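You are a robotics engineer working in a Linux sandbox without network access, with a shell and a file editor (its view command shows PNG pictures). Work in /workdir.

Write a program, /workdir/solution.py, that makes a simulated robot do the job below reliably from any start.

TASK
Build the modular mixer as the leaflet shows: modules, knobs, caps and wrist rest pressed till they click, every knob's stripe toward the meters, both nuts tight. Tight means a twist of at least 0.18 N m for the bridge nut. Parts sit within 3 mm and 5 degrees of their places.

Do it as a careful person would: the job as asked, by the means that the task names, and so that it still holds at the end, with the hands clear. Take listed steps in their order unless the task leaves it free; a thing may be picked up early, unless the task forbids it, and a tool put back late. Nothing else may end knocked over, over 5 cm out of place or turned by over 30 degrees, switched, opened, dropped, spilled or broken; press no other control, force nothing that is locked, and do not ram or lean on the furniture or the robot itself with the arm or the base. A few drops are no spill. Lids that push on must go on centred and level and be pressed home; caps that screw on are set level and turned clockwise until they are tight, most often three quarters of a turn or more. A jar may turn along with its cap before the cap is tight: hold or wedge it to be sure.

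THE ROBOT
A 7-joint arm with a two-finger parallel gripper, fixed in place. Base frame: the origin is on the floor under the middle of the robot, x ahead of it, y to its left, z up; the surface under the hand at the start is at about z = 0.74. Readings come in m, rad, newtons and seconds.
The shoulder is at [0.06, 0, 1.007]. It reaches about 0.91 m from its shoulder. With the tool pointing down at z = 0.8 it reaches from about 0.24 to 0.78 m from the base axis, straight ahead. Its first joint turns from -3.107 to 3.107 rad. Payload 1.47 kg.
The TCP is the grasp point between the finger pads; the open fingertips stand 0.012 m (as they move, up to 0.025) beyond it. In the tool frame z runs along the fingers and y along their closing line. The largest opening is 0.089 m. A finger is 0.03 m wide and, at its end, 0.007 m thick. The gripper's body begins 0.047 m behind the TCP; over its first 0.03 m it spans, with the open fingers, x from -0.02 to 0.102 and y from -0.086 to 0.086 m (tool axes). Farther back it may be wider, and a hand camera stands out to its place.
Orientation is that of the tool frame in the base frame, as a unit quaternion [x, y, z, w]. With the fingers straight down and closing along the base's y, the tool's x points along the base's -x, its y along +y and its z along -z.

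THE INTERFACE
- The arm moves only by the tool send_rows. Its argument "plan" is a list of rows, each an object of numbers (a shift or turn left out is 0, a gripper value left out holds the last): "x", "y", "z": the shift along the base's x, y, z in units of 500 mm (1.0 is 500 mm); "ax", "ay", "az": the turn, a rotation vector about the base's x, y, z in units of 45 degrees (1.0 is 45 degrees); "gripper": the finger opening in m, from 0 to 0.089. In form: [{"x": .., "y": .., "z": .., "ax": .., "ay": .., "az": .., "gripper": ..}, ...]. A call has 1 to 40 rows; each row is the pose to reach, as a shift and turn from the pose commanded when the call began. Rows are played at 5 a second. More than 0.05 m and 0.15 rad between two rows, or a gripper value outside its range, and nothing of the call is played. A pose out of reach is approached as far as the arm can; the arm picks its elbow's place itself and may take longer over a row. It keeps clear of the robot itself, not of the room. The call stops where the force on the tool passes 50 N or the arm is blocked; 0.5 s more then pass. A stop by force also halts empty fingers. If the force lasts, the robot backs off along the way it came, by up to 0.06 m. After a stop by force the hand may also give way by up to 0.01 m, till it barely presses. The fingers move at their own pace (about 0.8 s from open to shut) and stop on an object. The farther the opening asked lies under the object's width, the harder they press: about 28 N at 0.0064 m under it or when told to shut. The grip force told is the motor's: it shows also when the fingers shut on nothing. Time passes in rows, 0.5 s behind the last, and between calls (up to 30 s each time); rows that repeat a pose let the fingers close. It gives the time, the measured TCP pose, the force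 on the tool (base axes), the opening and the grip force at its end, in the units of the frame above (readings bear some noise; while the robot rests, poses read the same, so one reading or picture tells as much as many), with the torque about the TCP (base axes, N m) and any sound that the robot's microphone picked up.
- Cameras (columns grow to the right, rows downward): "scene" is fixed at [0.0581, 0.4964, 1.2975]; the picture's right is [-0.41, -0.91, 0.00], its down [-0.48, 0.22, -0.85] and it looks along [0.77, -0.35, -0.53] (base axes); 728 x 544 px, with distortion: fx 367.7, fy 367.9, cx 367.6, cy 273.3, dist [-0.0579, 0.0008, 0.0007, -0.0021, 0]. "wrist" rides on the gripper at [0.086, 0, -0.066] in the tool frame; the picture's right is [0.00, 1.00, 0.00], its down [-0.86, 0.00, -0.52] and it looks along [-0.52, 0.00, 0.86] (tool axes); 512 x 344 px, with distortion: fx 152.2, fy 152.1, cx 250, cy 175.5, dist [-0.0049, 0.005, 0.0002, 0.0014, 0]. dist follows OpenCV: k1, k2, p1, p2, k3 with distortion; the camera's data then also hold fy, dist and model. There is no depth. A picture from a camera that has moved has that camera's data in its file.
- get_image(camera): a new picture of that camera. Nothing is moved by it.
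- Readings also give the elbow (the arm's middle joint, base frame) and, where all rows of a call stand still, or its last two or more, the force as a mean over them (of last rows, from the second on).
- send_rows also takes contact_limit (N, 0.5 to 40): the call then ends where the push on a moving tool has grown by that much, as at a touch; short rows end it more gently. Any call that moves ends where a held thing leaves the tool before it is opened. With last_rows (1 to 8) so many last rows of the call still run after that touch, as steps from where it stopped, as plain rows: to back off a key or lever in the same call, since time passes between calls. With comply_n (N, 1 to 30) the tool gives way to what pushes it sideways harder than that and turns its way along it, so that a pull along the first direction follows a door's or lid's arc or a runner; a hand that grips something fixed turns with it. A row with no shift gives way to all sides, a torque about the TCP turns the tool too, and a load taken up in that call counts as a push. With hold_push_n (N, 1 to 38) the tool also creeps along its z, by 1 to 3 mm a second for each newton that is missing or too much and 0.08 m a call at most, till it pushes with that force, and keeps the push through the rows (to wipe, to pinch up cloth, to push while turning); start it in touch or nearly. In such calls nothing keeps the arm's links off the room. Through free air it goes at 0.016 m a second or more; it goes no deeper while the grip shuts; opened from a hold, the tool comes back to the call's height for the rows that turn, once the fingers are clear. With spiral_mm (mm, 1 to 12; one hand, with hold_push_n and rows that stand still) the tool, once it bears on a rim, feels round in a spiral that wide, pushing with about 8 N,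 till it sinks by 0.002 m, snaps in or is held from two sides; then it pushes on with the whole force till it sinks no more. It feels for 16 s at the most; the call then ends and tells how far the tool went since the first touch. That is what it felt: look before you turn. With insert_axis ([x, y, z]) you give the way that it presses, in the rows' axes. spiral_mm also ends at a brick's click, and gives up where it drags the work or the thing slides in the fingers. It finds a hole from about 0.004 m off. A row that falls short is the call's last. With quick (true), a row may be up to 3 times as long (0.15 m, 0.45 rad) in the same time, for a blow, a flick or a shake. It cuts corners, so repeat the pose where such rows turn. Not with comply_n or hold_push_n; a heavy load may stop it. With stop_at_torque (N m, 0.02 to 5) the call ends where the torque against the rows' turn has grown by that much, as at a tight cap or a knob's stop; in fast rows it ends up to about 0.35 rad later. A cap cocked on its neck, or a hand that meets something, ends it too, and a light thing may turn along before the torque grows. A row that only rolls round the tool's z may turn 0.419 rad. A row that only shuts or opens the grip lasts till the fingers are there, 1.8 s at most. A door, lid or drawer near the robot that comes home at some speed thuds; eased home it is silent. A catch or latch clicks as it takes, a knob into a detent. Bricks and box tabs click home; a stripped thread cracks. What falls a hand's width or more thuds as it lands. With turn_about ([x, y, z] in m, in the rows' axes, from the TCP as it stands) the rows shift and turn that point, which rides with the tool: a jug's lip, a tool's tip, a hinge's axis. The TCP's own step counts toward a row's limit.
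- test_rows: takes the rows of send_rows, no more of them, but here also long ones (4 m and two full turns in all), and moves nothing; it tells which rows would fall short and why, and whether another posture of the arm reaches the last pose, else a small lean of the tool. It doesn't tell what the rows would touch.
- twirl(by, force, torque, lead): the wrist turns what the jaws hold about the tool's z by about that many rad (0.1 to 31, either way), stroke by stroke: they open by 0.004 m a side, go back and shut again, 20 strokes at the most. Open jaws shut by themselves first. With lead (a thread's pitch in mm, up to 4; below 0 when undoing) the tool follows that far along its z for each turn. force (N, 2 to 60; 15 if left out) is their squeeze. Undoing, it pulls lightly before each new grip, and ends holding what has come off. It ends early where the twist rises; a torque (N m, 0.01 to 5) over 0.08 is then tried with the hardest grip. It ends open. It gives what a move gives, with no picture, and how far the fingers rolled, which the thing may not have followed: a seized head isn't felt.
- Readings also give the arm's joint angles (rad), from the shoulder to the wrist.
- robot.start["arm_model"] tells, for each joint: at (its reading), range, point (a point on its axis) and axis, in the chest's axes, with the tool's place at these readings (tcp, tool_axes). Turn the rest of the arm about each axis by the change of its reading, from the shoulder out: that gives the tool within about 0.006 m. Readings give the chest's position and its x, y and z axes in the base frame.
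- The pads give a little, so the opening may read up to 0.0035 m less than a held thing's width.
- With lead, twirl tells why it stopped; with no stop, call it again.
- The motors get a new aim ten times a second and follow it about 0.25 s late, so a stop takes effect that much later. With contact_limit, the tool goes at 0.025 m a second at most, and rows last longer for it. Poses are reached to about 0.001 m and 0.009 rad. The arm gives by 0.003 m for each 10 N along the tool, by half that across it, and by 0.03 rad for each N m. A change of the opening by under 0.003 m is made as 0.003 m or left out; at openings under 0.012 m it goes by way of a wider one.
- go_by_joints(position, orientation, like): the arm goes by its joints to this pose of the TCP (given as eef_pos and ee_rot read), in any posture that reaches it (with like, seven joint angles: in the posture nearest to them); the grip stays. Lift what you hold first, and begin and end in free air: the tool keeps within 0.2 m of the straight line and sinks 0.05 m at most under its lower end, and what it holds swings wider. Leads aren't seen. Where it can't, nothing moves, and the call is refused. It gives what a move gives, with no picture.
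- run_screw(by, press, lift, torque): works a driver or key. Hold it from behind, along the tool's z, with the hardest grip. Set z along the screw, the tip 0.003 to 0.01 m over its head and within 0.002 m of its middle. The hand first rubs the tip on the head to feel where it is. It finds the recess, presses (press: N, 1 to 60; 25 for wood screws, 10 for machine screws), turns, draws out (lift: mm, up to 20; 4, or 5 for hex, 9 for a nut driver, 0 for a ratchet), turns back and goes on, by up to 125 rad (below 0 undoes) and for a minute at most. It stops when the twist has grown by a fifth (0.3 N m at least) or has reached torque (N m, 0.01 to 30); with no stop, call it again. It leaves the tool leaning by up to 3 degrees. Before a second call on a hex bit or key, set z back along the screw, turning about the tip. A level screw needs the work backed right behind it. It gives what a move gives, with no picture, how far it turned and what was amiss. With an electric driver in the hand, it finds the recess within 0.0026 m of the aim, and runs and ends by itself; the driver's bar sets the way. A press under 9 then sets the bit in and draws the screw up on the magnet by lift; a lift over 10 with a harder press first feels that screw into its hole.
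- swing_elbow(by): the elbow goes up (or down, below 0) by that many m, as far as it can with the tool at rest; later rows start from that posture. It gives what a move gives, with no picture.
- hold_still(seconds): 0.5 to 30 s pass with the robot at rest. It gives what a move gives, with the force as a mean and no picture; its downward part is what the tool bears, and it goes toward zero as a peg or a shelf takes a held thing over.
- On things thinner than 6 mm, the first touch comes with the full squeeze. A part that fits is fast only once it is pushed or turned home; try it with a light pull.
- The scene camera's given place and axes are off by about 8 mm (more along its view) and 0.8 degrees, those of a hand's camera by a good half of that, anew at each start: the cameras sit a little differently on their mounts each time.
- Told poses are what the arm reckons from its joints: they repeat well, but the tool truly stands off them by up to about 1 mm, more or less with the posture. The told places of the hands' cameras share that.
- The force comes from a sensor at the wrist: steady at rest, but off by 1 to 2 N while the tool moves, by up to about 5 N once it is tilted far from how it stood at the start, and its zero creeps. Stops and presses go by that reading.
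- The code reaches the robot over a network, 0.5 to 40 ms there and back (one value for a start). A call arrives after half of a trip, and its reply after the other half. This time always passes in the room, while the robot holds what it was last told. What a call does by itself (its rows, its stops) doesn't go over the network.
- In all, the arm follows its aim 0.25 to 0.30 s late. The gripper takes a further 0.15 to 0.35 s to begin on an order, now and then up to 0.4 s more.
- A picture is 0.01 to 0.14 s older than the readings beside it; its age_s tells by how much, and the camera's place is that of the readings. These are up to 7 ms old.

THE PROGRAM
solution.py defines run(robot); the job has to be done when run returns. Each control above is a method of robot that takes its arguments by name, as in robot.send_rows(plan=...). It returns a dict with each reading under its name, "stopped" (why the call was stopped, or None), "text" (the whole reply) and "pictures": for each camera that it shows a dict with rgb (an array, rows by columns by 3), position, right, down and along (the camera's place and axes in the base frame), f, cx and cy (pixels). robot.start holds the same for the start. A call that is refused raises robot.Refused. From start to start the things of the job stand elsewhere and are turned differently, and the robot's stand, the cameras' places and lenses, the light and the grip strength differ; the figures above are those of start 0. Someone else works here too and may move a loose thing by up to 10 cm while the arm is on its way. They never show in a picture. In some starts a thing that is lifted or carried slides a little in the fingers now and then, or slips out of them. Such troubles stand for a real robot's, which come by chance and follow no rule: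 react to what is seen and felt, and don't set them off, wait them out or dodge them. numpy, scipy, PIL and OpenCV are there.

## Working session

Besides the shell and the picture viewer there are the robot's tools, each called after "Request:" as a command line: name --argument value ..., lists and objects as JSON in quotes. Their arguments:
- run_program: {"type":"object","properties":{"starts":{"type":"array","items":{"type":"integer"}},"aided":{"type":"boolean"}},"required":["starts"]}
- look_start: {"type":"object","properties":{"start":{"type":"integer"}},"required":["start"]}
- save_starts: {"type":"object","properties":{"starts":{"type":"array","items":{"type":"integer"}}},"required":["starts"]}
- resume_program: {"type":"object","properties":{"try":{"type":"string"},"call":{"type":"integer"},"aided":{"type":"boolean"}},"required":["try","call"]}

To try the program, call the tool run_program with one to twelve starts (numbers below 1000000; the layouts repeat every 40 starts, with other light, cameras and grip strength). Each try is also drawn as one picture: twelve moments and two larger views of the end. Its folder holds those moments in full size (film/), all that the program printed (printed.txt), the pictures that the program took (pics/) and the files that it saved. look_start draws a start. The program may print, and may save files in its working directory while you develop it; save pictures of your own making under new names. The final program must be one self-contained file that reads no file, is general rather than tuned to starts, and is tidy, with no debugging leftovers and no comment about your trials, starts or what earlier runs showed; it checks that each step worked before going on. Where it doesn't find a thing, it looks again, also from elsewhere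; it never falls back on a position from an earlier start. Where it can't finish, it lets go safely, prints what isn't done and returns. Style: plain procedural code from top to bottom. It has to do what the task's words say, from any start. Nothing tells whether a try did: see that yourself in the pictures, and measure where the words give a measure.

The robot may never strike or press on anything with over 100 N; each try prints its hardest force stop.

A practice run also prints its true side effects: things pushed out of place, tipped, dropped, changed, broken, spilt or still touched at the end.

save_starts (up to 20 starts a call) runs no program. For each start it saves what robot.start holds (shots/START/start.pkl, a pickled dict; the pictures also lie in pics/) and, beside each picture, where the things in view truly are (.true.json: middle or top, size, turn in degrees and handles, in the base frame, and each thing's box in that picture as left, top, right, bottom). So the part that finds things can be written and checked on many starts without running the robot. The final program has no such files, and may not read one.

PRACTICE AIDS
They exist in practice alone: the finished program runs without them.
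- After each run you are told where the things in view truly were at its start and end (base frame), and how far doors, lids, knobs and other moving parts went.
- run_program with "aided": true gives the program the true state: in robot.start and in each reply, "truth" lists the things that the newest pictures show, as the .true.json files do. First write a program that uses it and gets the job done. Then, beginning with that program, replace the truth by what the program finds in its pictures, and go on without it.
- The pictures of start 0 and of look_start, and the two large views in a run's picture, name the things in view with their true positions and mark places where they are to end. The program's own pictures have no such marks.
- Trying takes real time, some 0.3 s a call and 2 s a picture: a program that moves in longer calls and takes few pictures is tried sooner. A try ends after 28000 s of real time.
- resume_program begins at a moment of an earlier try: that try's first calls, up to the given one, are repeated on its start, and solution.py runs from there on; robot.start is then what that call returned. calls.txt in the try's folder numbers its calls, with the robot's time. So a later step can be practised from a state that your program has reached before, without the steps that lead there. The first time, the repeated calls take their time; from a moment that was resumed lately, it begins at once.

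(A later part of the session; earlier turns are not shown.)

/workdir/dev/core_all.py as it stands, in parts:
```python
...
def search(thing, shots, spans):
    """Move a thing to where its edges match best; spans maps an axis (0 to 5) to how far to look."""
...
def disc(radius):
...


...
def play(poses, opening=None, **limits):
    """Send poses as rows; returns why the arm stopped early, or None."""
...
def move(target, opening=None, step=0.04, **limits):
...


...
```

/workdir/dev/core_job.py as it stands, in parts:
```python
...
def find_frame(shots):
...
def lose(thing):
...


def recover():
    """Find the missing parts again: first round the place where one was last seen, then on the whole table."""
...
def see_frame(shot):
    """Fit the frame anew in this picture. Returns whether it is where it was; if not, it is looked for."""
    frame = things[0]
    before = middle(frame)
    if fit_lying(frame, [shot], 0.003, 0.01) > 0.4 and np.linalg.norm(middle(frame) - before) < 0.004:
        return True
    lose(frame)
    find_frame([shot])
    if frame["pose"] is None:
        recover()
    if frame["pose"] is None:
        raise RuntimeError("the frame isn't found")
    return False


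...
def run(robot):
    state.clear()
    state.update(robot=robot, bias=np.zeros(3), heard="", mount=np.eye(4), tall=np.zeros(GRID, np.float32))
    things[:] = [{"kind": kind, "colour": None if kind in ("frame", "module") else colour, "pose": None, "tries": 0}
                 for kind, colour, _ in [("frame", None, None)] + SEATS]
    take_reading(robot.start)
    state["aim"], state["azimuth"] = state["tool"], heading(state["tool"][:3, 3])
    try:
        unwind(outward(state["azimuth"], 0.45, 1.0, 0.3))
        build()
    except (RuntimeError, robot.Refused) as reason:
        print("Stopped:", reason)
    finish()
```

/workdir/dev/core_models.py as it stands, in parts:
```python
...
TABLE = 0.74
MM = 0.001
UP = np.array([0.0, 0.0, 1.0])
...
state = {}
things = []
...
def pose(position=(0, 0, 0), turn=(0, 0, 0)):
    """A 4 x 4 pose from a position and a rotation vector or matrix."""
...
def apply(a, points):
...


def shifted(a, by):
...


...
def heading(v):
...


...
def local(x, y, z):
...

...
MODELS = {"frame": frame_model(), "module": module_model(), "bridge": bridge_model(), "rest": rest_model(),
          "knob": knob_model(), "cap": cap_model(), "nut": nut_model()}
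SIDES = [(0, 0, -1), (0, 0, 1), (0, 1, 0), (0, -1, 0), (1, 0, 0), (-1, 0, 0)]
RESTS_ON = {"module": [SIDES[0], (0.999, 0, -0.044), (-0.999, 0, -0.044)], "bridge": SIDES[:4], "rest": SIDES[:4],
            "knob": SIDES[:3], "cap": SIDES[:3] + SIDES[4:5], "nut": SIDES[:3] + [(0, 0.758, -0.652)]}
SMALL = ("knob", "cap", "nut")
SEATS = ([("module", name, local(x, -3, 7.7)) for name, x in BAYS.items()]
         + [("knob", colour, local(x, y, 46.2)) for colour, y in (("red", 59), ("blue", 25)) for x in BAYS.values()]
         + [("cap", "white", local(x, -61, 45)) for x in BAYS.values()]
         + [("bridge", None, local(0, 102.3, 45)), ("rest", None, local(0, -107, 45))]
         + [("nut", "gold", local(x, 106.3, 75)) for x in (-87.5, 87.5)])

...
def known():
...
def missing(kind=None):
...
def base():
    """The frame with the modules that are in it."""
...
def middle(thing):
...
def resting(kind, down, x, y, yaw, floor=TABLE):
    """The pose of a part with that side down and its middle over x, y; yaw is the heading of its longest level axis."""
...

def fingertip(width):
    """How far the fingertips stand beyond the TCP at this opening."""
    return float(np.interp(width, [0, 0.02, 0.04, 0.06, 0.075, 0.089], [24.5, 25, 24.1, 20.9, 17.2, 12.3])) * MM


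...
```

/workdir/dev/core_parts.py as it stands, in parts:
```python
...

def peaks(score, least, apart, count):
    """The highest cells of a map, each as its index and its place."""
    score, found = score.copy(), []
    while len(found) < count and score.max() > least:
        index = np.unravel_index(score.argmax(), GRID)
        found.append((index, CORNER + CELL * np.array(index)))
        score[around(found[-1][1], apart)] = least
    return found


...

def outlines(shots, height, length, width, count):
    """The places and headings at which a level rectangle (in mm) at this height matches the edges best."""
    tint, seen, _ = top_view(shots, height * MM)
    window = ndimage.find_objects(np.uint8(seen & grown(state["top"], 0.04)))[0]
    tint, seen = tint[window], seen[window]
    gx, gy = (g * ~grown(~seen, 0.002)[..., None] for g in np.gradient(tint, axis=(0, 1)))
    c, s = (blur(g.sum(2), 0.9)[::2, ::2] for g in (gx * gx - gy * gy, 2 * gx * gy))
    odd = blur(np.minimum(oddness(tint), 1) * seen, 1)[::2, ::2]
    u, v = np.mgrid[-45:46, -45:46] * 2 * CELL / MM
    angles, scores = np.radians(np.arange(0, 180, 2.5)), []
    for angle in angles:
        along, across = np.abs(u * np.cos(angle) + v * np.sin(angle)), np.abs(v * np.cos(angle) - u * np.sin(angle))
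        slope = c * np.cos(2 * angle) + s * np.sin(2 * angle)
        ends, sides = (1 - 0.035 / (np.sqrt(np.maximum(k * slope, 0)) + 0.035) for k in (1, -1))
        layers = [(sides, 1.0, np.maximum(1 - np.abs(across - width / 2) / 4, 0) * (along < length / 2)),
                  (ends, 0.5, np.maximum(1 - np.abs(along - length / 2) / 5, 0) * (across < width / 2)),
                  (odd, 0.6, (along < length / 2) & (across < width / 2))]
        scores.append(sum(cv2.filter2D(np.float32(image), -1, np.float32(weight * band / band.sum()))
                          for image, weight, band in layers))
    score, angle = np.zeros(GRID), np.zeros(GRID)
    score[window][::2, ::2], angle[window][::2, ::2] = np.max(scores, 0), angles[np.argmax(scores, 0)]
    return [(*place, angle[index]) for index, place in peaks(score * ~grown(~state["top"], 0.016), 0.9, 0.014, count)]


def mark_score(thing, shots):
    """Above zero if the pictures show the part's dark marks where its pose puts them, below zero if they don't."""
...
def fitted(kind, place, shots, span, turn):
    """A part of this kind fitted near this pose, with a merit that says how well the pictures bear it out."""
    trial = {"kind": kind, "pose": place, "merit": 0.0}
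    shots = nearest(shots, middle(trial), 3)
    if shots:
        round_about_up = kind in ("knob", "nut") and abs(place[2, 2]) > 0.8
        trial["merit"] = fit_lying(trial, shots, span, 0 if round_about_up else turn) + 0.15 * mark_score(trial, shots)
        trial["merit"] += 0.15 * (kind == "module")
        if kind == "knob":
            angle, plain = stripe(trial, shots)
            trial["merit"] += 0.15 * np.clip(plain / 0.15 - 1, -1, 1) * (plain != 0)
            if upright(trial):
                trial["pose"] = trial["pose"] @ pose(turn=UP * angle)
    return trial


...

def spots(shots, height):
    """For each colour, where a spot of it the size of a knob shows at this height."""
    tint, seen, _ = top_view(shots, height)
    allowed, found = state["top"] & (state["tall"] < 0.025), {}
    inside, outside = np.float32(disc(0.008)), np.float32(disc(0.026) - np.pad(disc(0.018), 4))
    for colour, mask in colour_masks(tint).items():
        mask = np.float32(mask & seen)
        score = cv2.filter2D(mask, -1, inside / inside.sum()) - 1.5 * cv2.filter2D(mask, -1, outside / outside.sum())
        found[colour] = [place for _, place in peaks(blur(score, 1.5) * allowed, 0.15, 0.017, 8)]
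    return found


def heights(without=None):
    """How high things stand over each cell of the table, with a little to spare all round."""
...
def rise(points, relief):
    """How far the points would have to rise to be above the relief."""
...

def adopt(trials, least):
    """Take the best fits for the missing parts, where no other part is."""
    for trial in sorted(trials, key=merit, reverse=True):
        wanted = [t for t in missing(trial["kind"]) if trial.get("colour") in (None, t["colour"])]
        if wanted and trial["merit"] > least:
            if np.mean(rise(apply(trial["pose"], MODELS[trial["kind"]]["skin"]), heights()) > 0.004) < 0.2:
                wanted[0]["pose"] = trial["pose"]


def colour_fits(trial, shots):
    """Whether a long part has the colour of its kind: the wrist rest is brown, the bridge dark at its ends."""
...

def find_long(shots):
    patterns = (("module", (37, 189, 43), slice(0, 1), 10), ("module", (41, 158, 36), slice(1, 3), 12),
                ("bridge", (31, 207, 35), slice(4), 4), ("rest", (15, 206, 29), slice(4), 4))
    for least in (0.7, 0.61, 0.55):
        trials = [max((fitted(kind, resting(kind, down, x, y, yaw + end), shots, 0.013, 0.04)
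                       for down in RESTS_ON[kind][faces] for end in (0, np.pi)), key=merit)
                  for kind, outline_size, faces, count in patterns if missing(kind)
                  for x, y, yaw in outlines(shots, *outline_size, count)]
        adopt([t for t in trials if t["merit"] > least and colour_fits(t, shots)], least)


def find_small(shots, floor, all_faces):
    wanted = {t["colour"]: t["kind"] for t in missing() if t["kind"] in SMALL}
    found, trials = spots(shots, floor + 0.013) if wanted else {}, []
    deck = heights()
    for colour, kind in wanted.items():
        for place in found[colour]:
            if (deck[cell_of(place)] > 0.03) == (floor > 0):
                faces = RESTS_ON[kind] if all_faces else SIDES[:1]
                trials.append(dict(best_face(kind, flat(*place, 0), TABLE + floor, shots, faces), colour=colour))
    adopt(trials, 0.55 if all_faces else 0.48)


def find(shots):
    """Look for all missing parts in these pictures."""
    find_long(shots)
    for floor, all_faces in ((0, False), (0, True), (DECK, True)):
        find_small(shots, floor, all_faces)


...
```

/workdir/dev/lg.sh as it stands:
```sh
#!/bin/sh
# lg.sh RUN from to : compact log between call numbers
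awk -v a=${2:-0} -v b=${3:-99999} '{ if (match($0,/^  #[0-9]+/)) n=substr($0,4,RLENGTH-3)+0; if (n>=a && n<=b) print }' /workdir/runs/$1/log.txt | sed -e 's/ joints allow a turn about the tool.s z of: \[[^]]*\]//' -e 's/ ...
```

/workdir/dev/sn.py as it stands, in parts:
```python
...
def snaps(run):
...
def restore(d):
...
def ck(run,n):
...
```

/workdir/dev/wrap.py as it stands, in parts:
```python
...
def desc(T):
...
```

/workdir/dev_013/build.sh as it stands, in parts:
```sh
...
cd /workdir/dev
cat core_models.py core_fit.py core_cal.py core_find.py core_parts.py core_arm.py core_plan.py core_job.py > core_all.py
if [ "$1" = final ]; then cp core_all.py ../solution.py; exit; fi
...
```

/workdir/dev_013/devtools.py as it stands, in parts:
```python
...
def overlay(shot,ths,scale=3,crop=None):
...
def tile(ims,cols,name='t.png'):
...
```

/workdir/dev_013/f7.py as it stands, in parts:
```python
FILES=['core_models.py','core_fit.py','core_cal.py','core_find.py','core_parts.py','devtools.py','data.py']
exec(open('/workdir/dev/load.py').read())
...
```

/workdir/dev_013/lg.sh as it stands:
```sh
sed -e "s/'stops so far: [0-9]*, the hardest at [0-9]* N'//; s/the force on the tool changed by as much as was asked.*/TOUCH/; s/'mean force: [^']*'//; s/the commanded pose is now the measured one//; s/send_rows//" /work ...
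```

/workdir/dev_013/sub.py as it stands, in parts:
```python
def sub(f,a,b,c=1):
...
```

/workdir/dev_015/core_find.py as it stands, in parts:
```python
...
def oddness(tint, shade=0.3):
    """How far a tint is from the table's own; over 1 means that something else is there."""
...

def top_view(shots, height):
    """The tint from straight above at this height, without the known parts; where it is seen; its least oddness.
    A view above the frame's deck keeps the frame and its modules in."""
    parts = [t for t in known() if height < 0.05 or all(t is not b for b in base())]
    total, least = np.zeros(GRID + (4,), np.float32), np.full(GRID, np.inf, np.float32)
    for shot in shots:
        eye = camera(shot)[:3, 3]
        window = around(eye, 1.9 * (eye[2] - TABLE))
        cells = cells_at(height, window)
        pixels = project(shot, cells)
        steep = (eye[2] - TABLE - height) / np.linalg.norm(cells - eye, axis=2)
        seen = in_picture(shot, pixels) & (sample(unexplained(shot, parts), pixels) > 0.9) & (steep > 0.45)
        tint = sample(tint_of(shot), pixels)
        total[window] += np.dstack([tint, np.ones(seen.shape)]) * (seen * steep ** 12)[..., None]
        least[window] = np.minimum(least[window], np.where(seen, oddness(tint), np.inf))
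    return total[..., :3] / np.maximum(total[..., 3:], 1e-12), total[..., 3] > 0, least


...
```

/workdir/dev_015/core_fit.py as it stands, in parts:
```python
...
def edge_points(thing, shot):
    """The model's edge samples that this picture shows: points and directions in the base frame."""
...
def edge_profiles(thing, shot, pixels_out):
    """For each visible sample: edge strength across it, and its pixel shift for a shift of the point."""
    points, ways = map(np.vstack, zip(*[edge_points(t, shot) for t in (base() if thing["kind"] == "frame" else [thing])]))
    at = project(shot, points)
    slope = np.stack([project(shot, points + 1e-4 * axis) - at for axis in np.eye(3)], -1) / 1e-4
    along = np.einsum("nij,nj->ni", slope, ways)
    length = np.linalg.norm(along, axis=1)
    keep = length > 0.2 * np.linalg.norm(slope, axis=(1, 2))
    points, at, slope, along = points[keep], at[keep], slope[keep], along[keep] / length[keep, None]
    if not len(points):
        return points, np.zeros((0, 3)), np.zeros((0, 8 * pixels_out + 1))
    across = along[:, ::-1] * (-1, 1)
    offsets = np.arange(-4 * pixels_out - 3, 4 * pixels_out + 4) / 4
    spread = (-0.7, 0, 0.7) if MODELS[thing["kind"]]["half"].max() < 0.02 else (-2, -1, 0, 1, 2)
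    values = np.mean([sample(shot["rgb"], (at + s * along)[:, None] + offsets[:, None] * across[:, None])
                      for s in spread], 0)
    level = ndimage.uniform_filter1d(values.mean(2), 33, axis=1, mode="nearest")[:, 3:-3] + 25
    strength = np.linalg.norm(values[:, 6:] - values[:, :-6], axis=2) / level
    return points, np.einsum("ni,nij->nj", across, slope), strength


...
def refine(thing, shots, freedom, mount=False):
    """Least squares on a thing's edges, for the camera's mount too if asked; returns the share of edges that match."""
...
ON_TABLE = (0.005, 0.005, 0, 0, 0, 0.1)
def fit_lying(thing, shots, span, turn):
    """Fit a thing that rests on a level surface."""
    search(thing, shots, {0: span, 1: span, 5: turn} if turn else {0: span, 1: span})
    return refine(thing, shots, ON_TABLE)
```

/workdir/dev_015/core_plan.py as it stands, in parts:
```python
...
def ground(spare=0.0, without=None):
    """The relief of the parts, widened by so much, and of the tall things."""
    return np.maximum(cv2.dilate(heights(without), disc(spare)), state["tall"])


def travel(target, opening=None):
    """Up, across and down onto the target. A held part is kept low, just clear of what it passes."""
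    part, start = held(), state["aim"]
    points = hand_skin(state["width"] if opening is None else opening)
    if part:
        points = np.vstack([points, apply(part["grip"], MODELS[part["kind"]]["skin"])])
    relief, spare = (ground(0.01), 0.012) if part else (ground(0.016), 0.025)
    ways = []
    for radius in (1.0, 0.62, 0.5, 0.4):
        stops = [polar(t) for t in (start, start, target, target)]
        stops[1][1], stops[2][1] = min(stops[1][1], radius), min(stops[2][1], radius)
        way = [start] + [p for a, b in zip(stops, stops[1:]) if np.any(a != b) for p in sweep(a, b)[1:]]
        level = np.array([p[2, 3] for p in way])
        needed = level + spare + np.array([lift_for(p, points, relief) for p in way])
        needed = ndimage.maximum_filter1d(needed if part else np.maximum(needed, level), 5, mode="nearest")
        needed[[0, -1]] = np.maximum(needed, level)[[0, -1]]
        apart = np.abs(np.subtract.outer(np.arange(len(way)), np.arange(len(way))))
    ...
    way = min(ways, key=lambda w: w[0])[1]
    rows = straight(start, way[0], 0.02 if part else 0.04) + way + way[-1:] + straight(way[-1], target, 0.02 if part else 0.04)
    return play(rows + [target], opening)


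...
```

```bash
cd /workdir; export OMP_NUM_THREADS=1; cat > /tmp/ed.py <<'EOF'
exec(open('/workdir/dev/sub.py').read())
sub('core_fit.py','''    points, ways = map(np.vstack, zip(*[edge_points(t, shot) for t in (base() if thing["kind"] == "frame" else [thing])]))''',
'''    parts = [thing] + [t for t in things if thing["kind"] == "frame" and "seat" in t]
    points, ways = map(np.vstack, zip(*[edge_points(t, shot) for t in parts]))''')
sub('core_models.py','local(x, 106.3, 75)','local(x, 105.7, 75)')
sub('core_plan.py','''    """The relief of the parts, widened by so much, and of the tall things."""
    return np.maximum(cv2.dilate(heights(without), disc(spare)), state["tall"])''','''    """The relief of the parts, widened by so much, and of the tall things; a frame that isn't found may be anywhere."""
    return np.maximum(cv2.dilate(heights(without), disc(spare)), np.maximum(state["tall"], 0.095 * (things[0]["pose"] is None)))''')
sub('core_plan.py','''    return play(rows + [target], opening)
''','''    stopped = play(rows + [target], opening)
    if stopped:
        move(shifted(state["tool"], UP * 0.05), step=0.02)
    return stopped
''')
sub('core_job.py','''    if fit_lying(frame, [shot], 0.003, 0.01) > 0.4 and np.linalg.norm(middle(frame) - before) < 0.004:
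        return True
    lose(frame)
    find_frame([shot])
    if frame["pose"] is None:
        recover()
''','''    if fit_lying(frame, [shot], 0.005, 0.02) > 0.4:
        return np.linalg.norm(middle(frame) - before) < 0.003
    lose(frame)
    recover()
''')
EOF
python3 /tmp/ed.py; sh dev/lg.sh 018_start140 33 100 170 | grep -vE "^#[0-9]+ [0-9]+ t.*g0$"
```

```text
#36 5{cl6} t103 p[495.6 193.8 804.6] F[0.1 0.1 0.0] Tz0.01 w19.9 g0
#37 3 t105 p[495.5 193.8 804.7] F[0.0 0.1 -0.1] Tz0.01 w8.2 g28
#38 31 t112 p[543.4 -13.1 860.3] F[-0.2 0.4 -2.5] Tz0.01 w8.2 g28
frame @39 0.82 (-1.1 0.2 0.0|-0.0 0.0 0.0) ERR[-0.2 -0.3 -0.5|-0.0] tilt 0 mixe
grip @39 module1.guitar 0.77 change (0.1 0.1 -0.5|0.1 -0.1 -0.0) ERR[-0.5 0.1 0.2|-0.3] tilt 0 guit
#40 2 t113 p[543.3 -14.4 851.5] F[0.1 0.2 -2.0] Tz0.01 w8.2 g28
#41 2 t114 p[544.0 -13.6 851.8] F[-0.1 0.2 -2.2] Tz0.01 w8.2 g28
#42 2 t115 p[544.0 -13.6 851.9] F[-0.1 0.1 -2.4] Tz0.01 w8.2 g28
#43 2 t116 p[542.8 -13.0 852.0] F[0.2 0.3 -2.5] Tz0.00 w8.2 g28
lined True (0.4 0.8 39.9|-0.3 -0.0 -0.0)
#44 23{cl3} t117 p[543.4 -12.9 845.2] F[0.0 0.3 -2.5] Tz0.01 w8.2 g28 stopped in row 5: TOUCH
above 33.1
#45 6{hp8} t119 p[542.2 -13.3 842.9] F[-6.4 -0.8 5.4] Tz0.04 w8.2 g28
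above 30.8
#46 6{hp8} t121 p[542.1 -13.4 842.8] F[-8.3 0.0 6.3] Tz0.04 w8.2 g28
above 30.7
#47 6{hp8, 'spiral_mm': np.int64(3)} t125 p[540.1 -12.9 823.6] F[0.1 0.2 -1.4] Tz0.03 w8.2 g28 the tool went since the first touch: [-0.0023, 0.0005, -0.0189] stopped in 
above 12.5
FEED module1.guitar True
#48 6{hp16} t126 p[542.6 -12.8 823.3] F[-4.0 -0.6 13.9] Tz0.06 w8.2 g28
#49 6{hp25} t128 p[542.9 -12.8 823.2] F[-8.3 -0.2 22.0] Tz0.06 w8.2 g28
#50 6{hp33} t130 p[545.5 -12.7 822.9] F[-8.1 -0.1 32.2] Tz0.05 w8.2 g29
#54 2 t136 p[543.4 -13.7 860.9] F[-0.3 0.2 -0.3] Tz0.02 w0.0 g23
#55 10{cl3} t138 p[544.1 -13.8 840.0] F[-0.6 -0.1 0.8] Tz0.02 w0.0 g22 stopped in row 8: TOUCH
#56 6{hp30} t140 p[547.7 -13.5 839.6] F[-7.7 0.8 29.5] Tz0.04 w0.0 g22
#57 6{hp38} t142 p[548.1 -13.5 839.6] F[-11.2 0.8 37.5] Tz0.05 w0.0 g22
#58 2 t143 p[543.4 -14.2 847.5] F[0.0 0.2 -0.2] Tz0.01 w0.0 g22
tamp module1.guitar 10.8
PRESS module1.guitar False 
ADVANCE module2.None tries 0 call 58
confirm @60 module2.None True 0.96 (495.5 263.0 739.8|-88.3 0.0 0.0) moved 0.1 ERR[0.5 1.0 0.2|-0.3] tilt 0 mast
inspect module2.master (495.5 263.0 739.8|-88.3 0.0 0.0) ERR[0.5 1.0 0.2|-0.3] tilt 0 mast
PLAN module2.master cost 0.32 w8 tilt 0 spin 1.1 seat (66.0 -3.0 7.7|0.0 0.0 0.0) 0.2s
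confirm @62 module2.master True 0.93 (495.7 262.6 739.8|-88.4 0.0 0.0) moved 0.5 ERR[0.7 0.6 0.2|-0.4] tilt 0 mast
#65 7{cl6} t160 p[492.7 262.0 805.6] F[0.1 0.3 -0.1] Tz0.01 w19.9 g0
#66 3 t161 p[492.7 262.0 805.6] F[-0.2 0.3 0.1] Tz0.01 w8.2 g28
#67 30 t168 p[540.7 73.8 862.4] F[0.3 0.4 -2.6] Tz0.00 w8.2 g28
frame @68 0.84 (1.2 -0.2 0.0|0.1 0.0 0.0) ERR[-0.0 0.9 -0.5|0.1] tilt 0 mixe
grip @68 module2.master 0.78 change (-0.2 0.2 7.0|0.1 0.1 0.1) ERR[0.3 0.6 0.2|0.3] tilt 0 mast
#69 2 t169 p[541.5 74.6 860.7] F[-0.2 0.3 -2.4] Tz0.00 w8.2 g28
#70 2 t170 p[540.7 73.5 860.9] F[0.0 0.1 -2.2] Tz0.00 w8.2 g28
#71 2 t171 p[541.1 74.4 861.5] F[0.1 0.1 -2.4] Tz0.00 w8.2 g28
#72 2 t172 p[541.1 74.3 861.5] F[0.0 0.3 -2.2] Tz0.00 w8.2 g28
lined True (0.1 0.1 41.3|0.1 0.1 0.2)
#73 23{cl3} t174 p[541.0 74.3 853.7] F[-0.4 -0.1 -2.2] Tz0.01 w8.2 g28 stopped in row 6: TOUCH
above 33.5
#74 6{hp8} t176 p[539.1 74.7 849.8] F[-8.1 -0.8 5.2] Tz-0.05 w8.6 g28
above 29.6
#75 6{hp8} t177 p[538.9 74.6 849.4] F[-8.3 0.1 5.0] Tz-0.05 w8.6 g27
above 29.2
#76 6{hp8, 'spiral_mm': np.int64(3)} t180 p[537.9 73.5 838.3] F[1.0 -0.1 -1.8] Tz-0.01 w8.2 g28 the tool went since the first touch: [-0.001, -0.001, -0.0114] stopped in 
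above 18.0
FEED module2.master True
#77 6{hp16} t182 p[539.2 73.8 829.2] F[-2.8 -0.7 9.6] Tz0.00 w8.2 g28
#78 6{hp25} t184 p[539.7 74.0 819.4] F[-10.8 -1.3 24.0] Tz-0.01 w8.2 g28 heard: snap
PRESS module2.master True : snap
ADVANCE module1.guitar tries 1 call 80
confirm @82 module1.guitar True 0.72 (535.6 -13.2 758.5|90.5 0.0 0.0) moved 5.1 ERR[-3.4 0.8 -1.2|-1.5] tilt 7 guit
inspect module1.guitar (535.6 -13.2 758.5|90.5 0.0 0.0) ERR[-3.4 0.8 -1.2|-1.5] tilt 7 guit
PLAN module1.guitar cost 0.05 w8 tilt 0 spin -1.5 seat (-22.0 -3.0 7.7|0.0 0.0 0.0) 0.2s
confirm @84 module1.guitar True 0.65 (534.8 -11.4 758.5|87.9 0.0 0.0) moved 1.9 ERR[-4.2 2.6 -1.2|-4.1] tilt 7 guit
#87 5{cl6} t197 p[541.1 -12.7 838.4] F[0.1 0.0 -0.3] Tz-0.01 w19.9 g0 stopped in row 3: TOUCH
ADVANCE module3.None tries 0 call 88
confirm @90 module3.None True 0.91 (487.9 343.7 739.8|-93.8 0.0 -0.0) moved 0.2 ERR[-0.1 0.7 0.1|0.2] tilt 0 micr
inspect module3.mic (487.9 343.7 739.8|-93.8 0.0 -0.0) ERR[-0.1 0.7 0.1|0.2] tilt 0 micr
PLAN module3.mic cost 0.31 w8 tilt 0 spin 0.8 seat (-66.0 -3.0 7.7|0.0 0.0 0.0) 0.2s
confirm @92 module3.mic True 0.89 (488.0 343.1 739.8|-93.9 0.0 -0.0) moved 0.6 ERR[-0.0 0.1 0.2|0.1] tilt 0 micr
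#95 7{cl6} t215 p[485.5 342.5 805.0] F[-0.1 0.1 -0.3] Tz0.01 w19.5 g0
#96 3 t217 p[485.3 342.4 805.0] F[-1.1 -0.2 0.3] Tz0.01 w8.2 g28
#97 30 t223 p[546.1 -56.9 861.4] F[-0.3 0.2 -2.6] Tz0.00 w8.2 g28
frame @98 0.76 (-0.4 0.1 -0.0|-0.1 0.0 0.0) ERR[-0.1 0.5 -0.5|-0.0] tilt 0 mixe
grip @98 module3.mic 0.72 change (-0.3 0.2 8.2|0.2 -0.4 0.1) ERR[-0.5 0.6 0.2|0.0] tilt 0 micr
#99 2 t224 p[546.2 -56.9 861.5] F[-0.2 0.2 -2.8] Tz0.00 w8.2 g28
#100 2 t225 p[545.9 -58.0 861.6] F[-0.4 0.1 -2.4] Tz0.00 w8.2 g28
```

```bash
cd /workdir; export OMP_NUM_THREADS=1; cat > dev/h1.py <<'EOF'
exec(open('/workdir/dev/sn.py').read())
import re
kind=sys.argv[1]; rows=[]
for run in sorted(sum((glob.glob('/workdir/runs/%s_start*'%p) for p in sys.argv[2:]),[])):
    log=open(run+'/log.txt').read().split('\n'); run=run.split('/')[-1]; ck(run,0); F=things[0]['pose']; R=F[:3,:3]
    for j,l in enumerate(log):
        if l.startswith('lined True'):
            g=[x for x in log[j-12:j] if x.startswith('grip')]
            if not g or not g[-1].split()[2].startswith(kind): continue
            P=lambda x: np.array(re.search(r'p\[([^]]*)\]',x)[1].split(),float); Fo=lambda x: np.array(re.search(r'F\[([^]]*)\]',x)[1].split(),float)
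            res=np.array(re.search(r'\(([^|]*)\|',l)[1].split(),float)
            k=j+1
            while k<len(log) and not log[k].startswith(('PRESS','ADVANCE','lined','tamp')): k+=1
            seg=log[j:k]; ab=[float(x.split()[1]) for x in seg if 'above' in x[:14]]; sp=sum('spiral' in x for x in seg)
            mv=[x for x in seg if x.startswith('  #') and ' g2' in x and 'w0.0' not in x]
            if not mv: continue
            d=(P(mv[-1])-P(log[j-1]))@R; f=Fo(mv[-1])@R
            rows.append((run[4:],g[-1].split()[2][:10],np.degrees(heading(R[:,0])),res,ab,sp,d,f))
for r in rows:
    if r[5] or len(rows)<30: print(r[0],r[1],'yaw %.0f'%r[2],'res',r[3][:2],'above',r[4][:5],'sp',r[5],'end',r[6][:2].round(1),'F',r[7].round(0))
A=np.array([(r[2],*r[3][:2],r[4][0] if r[4] else 0,r[5],*r[6][:2],*r[7]) for r in rows]); print(len(A),'spirals in',(A[:,4]>0).sum())
print('first touch',np.sort(A[:,3]).round(0).astype(int).tolist())
for lo,hi in((-135,-20),(45,135),(135,181),(-181,-135),(-20,45)):
    a=A[(A[:,0]>=lo)&(A[:,0]<hi)]
    if len(a): print(lo,hi,len(a),'spir',(a[:,4]>0).sum(),'final offset mean',(a[:,1:3]+a[:,5:7]).mean(0).round(1),'sd',(a[:,1:3]+a[:,5:7]).std(0).round(1),'F',a[:,7:].mean(0).round(1))
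EOF
python3 dev/h1.py module 015 018
```

```text
start140 module1.gu yaw 92 res [0.4 0.8] above [33.1, 30.8, 30.7, 12.5] sp 1 end [ 0.2 -2.7] F [ 0.  8. 32.]
start140 module2.ma yaw 92 res [0.1 0.1] above [33.5, 29.6, 29.2, 18.0] sp 1 end [-0.3  1.4] F [-1. 11. 24.]
start140 module3.mi yaw 92 res [1.2 0.1] above [33.2, 28.9, 28.4, 18.1] sp 1 end [-0.3  1.7] F [0. 1. 8.]
start140 module4.li yaw 92 res [ 0.4 -0.2] above [33.1, 30.6, 30.6, 17.2] sp 1 end [-0.  -0.3] F [-2. 14. 23.]
start146 module3.mi yaw 91 res [-0.  -0.7] above [34.1, 31.9, 31.6, 17.2] sp 1 end [0.8 0.3] F [-1. 16. 23.]
92 spirals in 5
first touch [20, 23, 23, 24, 24, 24, 24, 24, 24, 24, 24, 24, 24, 24, 24, 24, 24, 24, 24, 24, 24, 24, 24, 24, 24, 24, 24, 24, 25, 25, 25, 25, 25, 25, 25, 25, 25, 25, 25, 25, 25, 25, 25, 25, 25, 25, 25, 25, 25, 25, 25, 25, 26, 26, 26, 26, 26, 26, 26, 26, 26, 26, 26, 26, 26, 27, 27, 27, 27, 27, 27, 27, 27, 28, 28, 28, 28, 28, 28, 28, 28, 29, 32, 32, 32, 33, 33, 33, 33, 34, 34, 34]
-135 -20 83 spir 0 final offset mean [0.2 0.6] sd [0.5 0.4] F [  1.5 -11.1  23.6]
45 135 5 spir 5 final offset mean [0.5 0.1] sd [0.4 1.4] F [-0.6  9.9 22. ]
135 181 4 spir 0 final offset mean [-0.2  0.5] sd [0.2 0.4] F [12.5  0.6 24.3]
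```

```bash
cd /workdir; export OMP_NUM_THREADS=1; sh dev/lg.sh 018_start146 33 100 170 | grep -vE "^#[0-9]+ [0-9]+ t.*g0$|^above|^frame" | head -50; python3 dev/sn.py 0.85 018_start146 45r 47r 49r 96r 98r 100r
```

```text
confirm @34 module2.None True 0.91 (546.5 231.2 739.8|-92.2 0.0 -0.0) moved 0.8 ERR[0.5 0.2 0.2|-0.2] tilt 0 guit
inspect module2.guitar (546.5 231.2 739.8|-92.2 0.0 -0.0) ERR[0.5 0.2 0.2|-0.2] tilt 0 guit
PLAN module2.guitar cost 0.32 w8 tilt 0 spin 1.1 seat (-22.0 -3.0 7.7|0.0 0.0 0.0) 0.2s
confirm @36 module2.guitar True 0.75 (546.2 230.8 739.8|-92.3 0.0 -0.0) moved 0.6 ERR[0.2 -0.2 0.2|-0.3] tilt 0 guit
#39 7{cl6} t117 p[542.9 231.5 804.7] F[0.1 -0.2 0.2] Tz0.01 w20.0 g0
#40 3 t118 p[543.0 231.5 804.8] F[0.2 -0.1 0.3] Tz0.02 w8.1 g28
#41 31 t123 p[527.7 88.8 862.0] F[0.2 0.1 0.0] Tz0.01 w0.0 g23 stopped in row 21: the held thing left the tool; 
LOSE module2.guitar (525.6 87.3 797.0|148.8 0.1 -0.1) call 41 by ['advance', 'mount', 'line_up', 'still_held']
lined False 
RECOVER ['module2.guitar'] call 43
FOUND 13s mount (1.0 -2.0 -4.9|0.4 -0.1 0.1) missing []
module2.guitar (277.1 -81.7 739.8|179.7 0.0 -0.0) 
ADVANCE module1.None tries 0 call 49
confirm @51 module1.None True 0.85 (494.9 302.6 739.8|-91.7 -0.0 0.0) moved 0.2 ERR[-0.1 0.6 0.2|0.3] tilt 0 mast
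inspect module1.master (494.9 302.6 739.8|-91.7 -0.0 0.0) ERR[-0.1 0.6 0.2|0.3] tilt 0 mast
PLAN module1.master cost 0.02 w8 tilt 0 spin 0.9 seat (66.0 -3.0 7.7|0.0 0.0 0.0) 0.2s
confirm @53 module1.master True 0.86 (495.3 302.4 739.8|-91.6 0.0 0.0) moved 0.4 ERR[0.3 0.4 0.2|0.4] tilt 0 mast
#56 5{cl6} t166 p[492.1 301.9 805.1] F[-0.1 0.0 0.1] Tz0.00 w20.0 g0
#57 3 t168 p[492.0 301.9 805.1] F[-0.2 0.2 0.1] Tz0.00 w8.1 g28
#58 29 t174 p[523.9 111.3 878.6] F[24.4 -5.9 14.7] Tz0.52 w8.9 g28
grip @59 module1.master 0.23 change (-0.5 -0.1 0.1|-0.2 -0.3 -0.2) ERR[1.8 13.1 -0.2|-1.2] tilt 23 mast
lined False 
#60 13 t177 p[508.3 233.6 813.9] F[0.5 6.4 12.2] Tz0.06 w15.5 g28
LOSE module1.master (503.0 234.5 749.0|90.8 -0.2 2.6) call 60 by ['advance', 'mount', 'put_aside', 'put_down', 'still_held']
RECOVER ['module1.master'] call 62
FOUND 5s mount (1.0 -2.0 -4.9|0.4 -0.1 0.1) missing []
module1.master (502.1 187.5 759.9|87.8 87.5 -0.0) ERR[0.2 0.8 0.1|-0.2] tilt 87 mast
ADVANCE module3.None tries 0 call 68
confirm @70 module3.None True 0.68 (594.5 400.2 739.8|-90.0 -0.0 -0.0) moved 0.8 ERR[0.5 0.2 0.2|-0.0] tilt 0 micr
inspect module3.mic (594.5 400.2 739.8|-90.0 -0.0 -0.0) ERR[0.5 0.2 0.2|-0.0] tilt 0 micr
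PLAN module3.mic cost 0.02 w8 tilt 0 spin 0.9 seat (-66.0 -3.0 7.7|0.0 0.0 0.0) 0.2s
confirm @72 module3.mic True 0.80 (594.7 400.4 739.8|-90.1 -0.0 -0.0) moved 0.2 ERR[0.7 0.4 0.2|-0.1] tilt 0 micr
#75 5{cl6} t209 p[591.1 400.0 804.6] F[0.1 -0.3 0.3] Tz0.01 w19.6 g0
#76 3 t211 p[591.2 400.0 804.7] F[0.4 -0.2 0.4] Tz0.00 w8.1 g28
#77 30 t218 p[507.8 -15.7 860.0] F[0.1 -0.3 -1.8] Tz0.01 w8.1 g28
grip @78 module3.mic 0.74 change (-0.2 0.1 -0.4|0.2 -0.6 0.2) ERR[0.4 0.4 0.1|-0.3] tilt 0 micr
#79 2 t219 p[507.3 -16.0 851.6] F[0.1 -0.4 -1.8] Tz0.02 w8.1 g27
#80 2 t220 p[508.1 -15.2 851.6] F[-0.1 -0.2 -1.9] Tz0.02 w8.1 g28
#81 2 t221 p[508.0 -15.8 851.7] F[0.3 -0.3 -2.0] Tz0.01 w8.1 g28
#82 2 t222 p[508.2 -15.7 852.3] F[0.1 -0.3 -2.2] Tz0.01 w8.1 g28
lined True (-0.0 -0.7 40.3|-0.1 -0.0 -0.4)
#83 23{cl3} t223 p[508.1 -15.4 846.1] F[0.0 -0.4 -2.1] Tz0.01 w8.1 g28 stopped in row 5: TOUCH
#84 6{hp8} t225 p[507.4 -16.1 843.9] F[-7.9 -1.2 6.9] Tz0.08 w8.5 g28
#85 6{hp8} t227 p[507.2 -16.1 843.6] F[-7.8 -1.2 7.2] Tz0.09 w8.5 g28
#86 6{hp8, 'spiral_mm': np.int64(3)} t230 p[509.7 -14.0 828.9] F[2.2 0.4 -1.8] Tz0.06 w8.1 g28 the tool went since the first touch: [0.0026, 0.0021, -0.0145] stopped in r
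FEED module3.mic True
#87 6{hp16} t232 p[509.4 -14.0 821.9] F[-6.0 0.1 11.8] Tz0.08 w8.1 g28
#88 6{hp25} t234 p[507.9 -14.9 811.6] F[-15.6 -1.0 23.0] Tz0.17 w8.5 g28 heard: snap
PRESS module3.mic True : snap
ADVANCE module2.guitar tries 1 call 90
```

View /workdir/v/t.png

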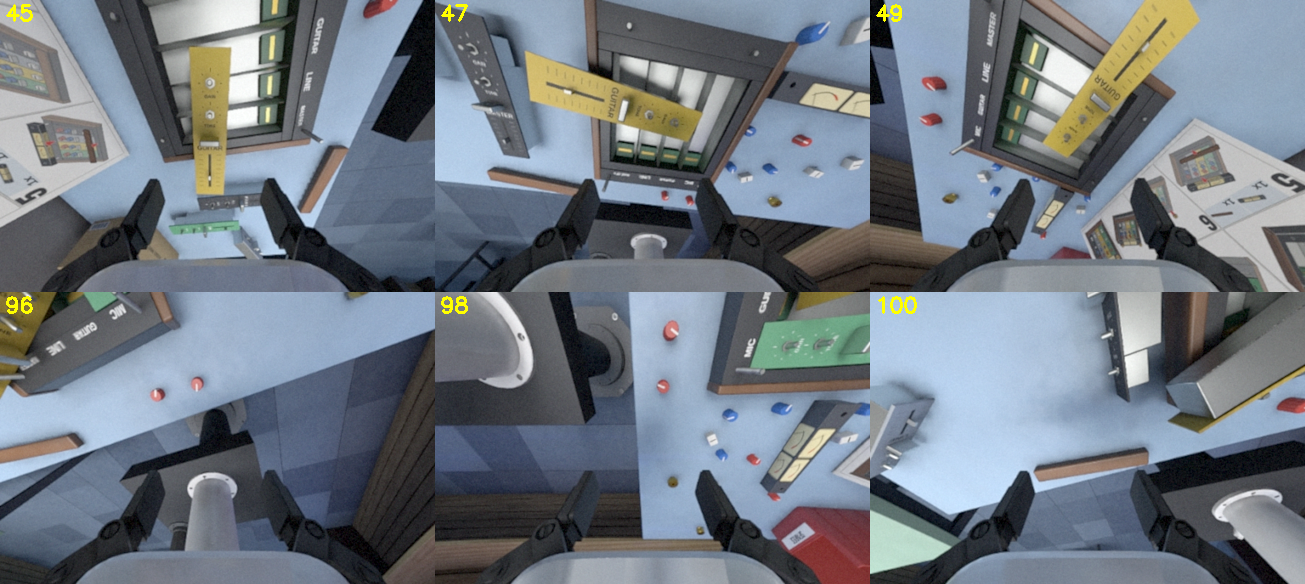

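```bash
cd /workdir; export OMP_NUM_THREADS=1
cat > /tmp/ed.py <<'EOF'
exec(open('/workdir/dev/sub.py').read())
sub('core_models.py','local(x, -3, 7.7)','local(x, -2, 7.7)')
sub('core_models.py','(("red", 59), ("blue", 25))','(("red", 60), ("blue", 26))')
sub('core_models.py','local(x, -61, 45)','local(x, -60, 45)')
sub('core_models.py','local(0, 102.3, 45)','local(0, 103, 45)')
sub('core_models.py','local(x, 105.7, 75)','local(x, 106.5, 75)')
sub('core_models.py','''def fingertip(width):''','''def on_table(kind, place):
    """Whether a part in this pose lies flat on the table, not on or against something else."""
    level = max(-place[2, :3] @ np.array(down) for down in RESTS_ON[kind] + SIDES) > 0.9995
    return level and apply(place, MODELS[kind]["corners"])[:, 2].min() < TABLE + 0.002


def fingertip(width):''')
sub('core_fit.py','''    return refine(thing, shots, ON_TABLE)
''','''    return refine(thing, shots, ON_TABLE)


def fit_propped(thing, shots):
    """Fit the height and the tilt of a thing as well."""
    size = MODELS[thing["kind"]]["half"].max()
    for span in (0.011, 0.005):
        search(thing, shots, {2: span, 3: 0.35 * span / size ** 0.9, 4: 0.35 * span / size ** 0.9} if size < 0.02
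               else {2: span, 3: span / size, 4: span / size})
        search(thing, shots, {0: 0.4 * span, 1: 0.4 * span, 5: 0.3 * span / size})
    return refine(thing, shots, (0.003, 0.003, 0.003, 0.08, 0.08, 0.08))
''')
sub('core_fit.py','''        search(thing, shots, {2: span, 3: 0.35 * span / size ** 0.9, 4: 0.35 * span / size ** 0.9} if size < 0.02
               else {2: span, 3: span / size, 4: span / size})
''','''        search(thing, shots, {2: span, 3: span / (size + 0.015), 4: span / (size + 0.015)})
''')
sub('core_parts.py','''        trial["merit"] = fit_lying(trial, shots, span, 0 if round_about_up else turn) + 0.15 * mark_score(trial, shots)
        trial["merit"] += 0.15 * (kind == "module")
''','''        match = fit_lying(trial, shots, span, 0 if round_about_up else turn)
        if len(shots) > 1 and match > 0.25 and not on_table(kind, place):
            match, trial["pose"] = max((match, trial["pose"]), (fit_propped(trial, shots) - 0.04, trial["pose"]), key=lambda f: f[0])
        trial["merit"] = match + 0.15 * mark_score(trial, shots) + 0.15 * (kind == "module")
''')
sub('core_parts.py','''def adopt(trials, least):
    """Take the best fits for the missing parts, where no other part is."""
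    for trial in sorted(trials, key=merit, reverse=True):
        wanted = [t for t in missing(trial["kind"]) if trial.get("colour") in (None, t["colour"])]
        if wanted and trial["merit"] > least:
            if np.mean(rise(apply(trial["pose"], MODELS[trial["kind"]]["skin"]), heights()) > 0.004) < 0.2:
                wanted[0]["pose"] = trial["pose"]
''','''def core_of(kind, place):
    """Points well inside a part."""
    shape = MODELS[kind]
    return apply(place, shape["middle"] + (shape["skin"] - shape["middle"]) * np.maximum(1 - 0.005 / shape["half"], 0.6))


def settled(kind, place, relief):
    """The pose in which a part comes to rest when it is lowered onto the relief from this one."""
    for span in (0.24, 0.16, 0.06, 0.02):
        points, centre = apply(place, MODELS[kind]["skin"]), apply(place, MODELS[kind]["middle"])
        tilts = np.array(list(product(np.linspace(-span, span, 9), np.linspace(-span, span, 9), [0])))
        lifts = np.max(rise(points, relief) - tilts @ np.cross(points - centre, UP).T, 1)
        best = np.argmin(lifts + 0.002 * np.linalg.norm(tilts, axis=1))
        place = pose(centre + UP * lifts[best], tilts[best]) @ shifted(place, -centre)
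    return place


def adopt(trials, least):
    """Take the best fits for the missing parts, where no other part is; places that have misled before count less."""
    for trial in trials:
        doubts = sum(kind == trial["kind"] and np.linalg.norm(middle(trial) - at) < 0.015 for kind, at in state["misled"])
        trial["worth"] = trial["merit"] - 0.08 * doubts
    for trial in sorted(trials, key=lambda t: -t["worth"]):
        wanted = [t for t in missing(trial["kind"]) if trial.get("colour") in (None, t["colour"])]
        if wanted and trial["worth"] > least and np.mean(rise(core_of(trial["kind"], trial["pose"]), heights()) > 0.002) < 0.25:
            wanted[0]["pose"] = trial["pose"]
''')
s=open('/workdir/dev/core_parts.py').read()
a=s.index('def find_long'); b=s.index('def find_small')
s=s[:a]+'''def long_trials(shots, lift):
    """Fits of the missing long parts where their outlines show: on the table, or about so many mm above it."""
    relief, trials = heights(), []
    for kind, height, length, width, faces, count in OUTLINES:
        for x, y, yaw in outlines(shots, height + lift, length, width, count + lift // 5, lift > 0) if missing(kind) else ():
            places = [resting(kind, down, x, y, yaw + end, TABLE + lift * MM) for down in RESTS_ON[kind][faces] for end in (0, np.pi)]
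            if lift:
                lowered = [(place, settled(kind, place, relief)) for place in places]
                places = [low for place, low in lowered if abs(apply(low - place, MODELS[kind]["middle"])[2]) < 0.016]
            trials += sorted((fitted(kind, place, shots, 0.013, 0.04) for place in places), key=merit)[-1:]
    return [t for t in trials if t["merit"] > 0.55 and colour_fits(t, shots)]


def bay_trials(shots):
    """Fits of a missing module that has dropped part of the way into a free bay."""
    free = [seat for kind, name, seat in SEATS[:4] if all(t["colour"] != name for t in base())] if missing("module") else []
    return [fitted("module", things[0]["pose"] @ shifted(seat, UP * up) @ pose(turn=(tilt, 0, 0)), shots, 0.006, 0.02)
            for seat in free for up, tilt in ((0.008, 0), (0.024, 0), (0.016, 0.17), (0.016, -0.17))]


def find_long(shots, fallen=False):
    """Look for the missing long parts; one that has fallen may lie on the frame or on other parts."""
    adopt(long_trials(shots, 0), 0.75 if fallen else 0.7)
    propped = sum((long_trials(shots, lift) for lift in (8, 24, 42, 60)), bay_trials(shots)) if fallen else []
    for least in (0.61, 0.55):
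        adopt(long_trials(shots, 0) + propped, least)


'''+s[b:]
open('/workdir/dev/core_parts.py','w').write(s)
sub('core_parts.py','''def peaks(score''','''# The long parts from above: height, length and width in mm, the sides that may then be down, how many places to try.
OUTLINES = (("module", 37, 189, 43, slice(0, 1), 10), ("module", 41, 158, 36, slice(1, 3), 12),
            ("bridge", 31, 207, 35, slice(4), 4), ("rest", 15, 206, 29, slice(4), 4))


def peaks(score''')
sub('core_parts.py','''def outlines(shots, height, length, width, count):''','''def outlines(shots, height, length, width, count, on_frame=False):''')
sub('core_parts.py','''top_view(shots, height * MM)''','''top_view(shots, height * MM, on_frame)''')
sub('core_parts.py','''def spots(shots, height):''','''def spots(shots, height, on_frame):''')
sub('core_parts.py','''tint, seen, _ = top_view(shots, height)''','''tint, seen, _ = top_view(shots, height, on_frame)''')
sub('core_parts.py','''spots(shots, floor + 0.013)''','''spots(shots, floor + 0.013, floor > 0)''')
sub('core_parts.py','''def find(shots):
    """Look for all missing parts in these pictures."""
    find_long(shots)''','''def find(shots):
    """Look for all missing parts in these pictures."""
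    find_long(shots, any("last seen" in t for t in missing()))''')
sub('core_find.py','''def top_view(shots, height):
    """The tint from straight above at this height, without the known parts; where it is seen; its least oddness.
    A view above the frame's deck keeps the frame and its modules in."""
    parts = [t for t in known() if height < 0.05 or all(t is not b for b in base())]''','''def top_view(shots, height, on_frame=False):
    """The tint from straight above at this height, without the known parts; where it is seen; its least oddness.
    A view of what lies on the frame keeps the frame and its modules in."""
    parts = [t for t in known() if not on_frame or all(t is not b for b in base())]''')
sub('core_job.py','''heard="", ''','''heard="", misled=[], ''')
EOF
python3 /tmp/ed.py; sh dev/build.sh dev; cat > dev/q1.py <<'EOF'
exec(open('/workdir/dev/sn.py').read())
# q1.py RUN:n,n,n[:idx] ... : offline find of what is missing at these pictures
ims=[]
adopt0=adopt
def adopt(trials,least):
    adopt0(trials,least)
    if trials: print('   adopt',least,len(trials),' | '.join('%s %.2f %s'%(t['kind'][:3],t['merit'],desc(t['pose'])) for t in sorted(trials,key=lambda t:-t['merit'])[:2]))
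for a in sys.argv[1:]:
    run,ns,*idx=a.split(':'); S=snaps(run); ns=[int(n) for n in ns.split(',')]; ck(run,ns[0]); state['misled']=[]
    shots=[restore(S[n]) for n in ns]
    for i in idx: things[int(i)]['pose']=None
    lost=missing()
    for t in lost: t['last seen']=0
    t0=time.time(); find(shots); print(a,'%.0fs'%(time.time()-t0))
    for t in lost:
        if t['pose'] is None: print('  NOT FOUND',t['kind']); continue
        c=[u for u in S[ns[-1]]['truth'] if t['kind'] in u['name']]; m=middle(t)
        u=min(c,key=lambda u:np.linalg.norm(u['centre']-m)) if c else None
        print('  ',t['kind'],desc(t['pose']),u and (((m-u['centre'])*1e3).round(1),u['yaw'],u['tilt']))
    ims+=[overlay(s,lost,0.85) for s in shots[:3]]
tile(ims,3)
EOF
python3 dev/q1.py 018_start146:45,47,49 014_start94:493,495,497; sh dev/sm.sh 018_start140 | grep -A3 -E "LOSE|RECOVER" | head
```

```text
   adopt 0.75 1 mod 0.57 (277.1 -81.7 739.8 | 179.7 0.0 -0.0)
   adopt 0.61 21 mod 0.89 (533.0 117.7 780.6 | 171.0 -0.2 -7.8) | mod 0.61 (527.6 85.9 776.9 | 171.1 -0.9 -7.9)
   adopt 0.55 20 mod 0.89 (533.0 117.7 780.6 | 171.0 -0.2 -7.8) | mod 0.61 (527.6 85.9 776.9 | 171.1 -0.9 -7.9)
018_start146:45,47,49 33s
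   module (533.0 117.7 780.6 | 171.0 -0.2 -7.8) (array([0.5, 0.9, 0.7]), 171.0, 8)
014_start94:493,495,497 20s
  NOT FOUND bridge
LOSE module4.None (495.0 369.4 739.8|-25.7 -0.0 -0.0) call 166 by ['advance', 'inspect', 'confirm']
confirm @166 module4.None False 0.43 None  
RECOVER ['module4.None'] call 166
FOUND 4s mount (-1.8 -2.1 0.9|0.6 0.2 -0.6) missing []
ADVANCE module4.None tries 2 call 172
ADVANCE module1.guitar tries 7 call 194
```

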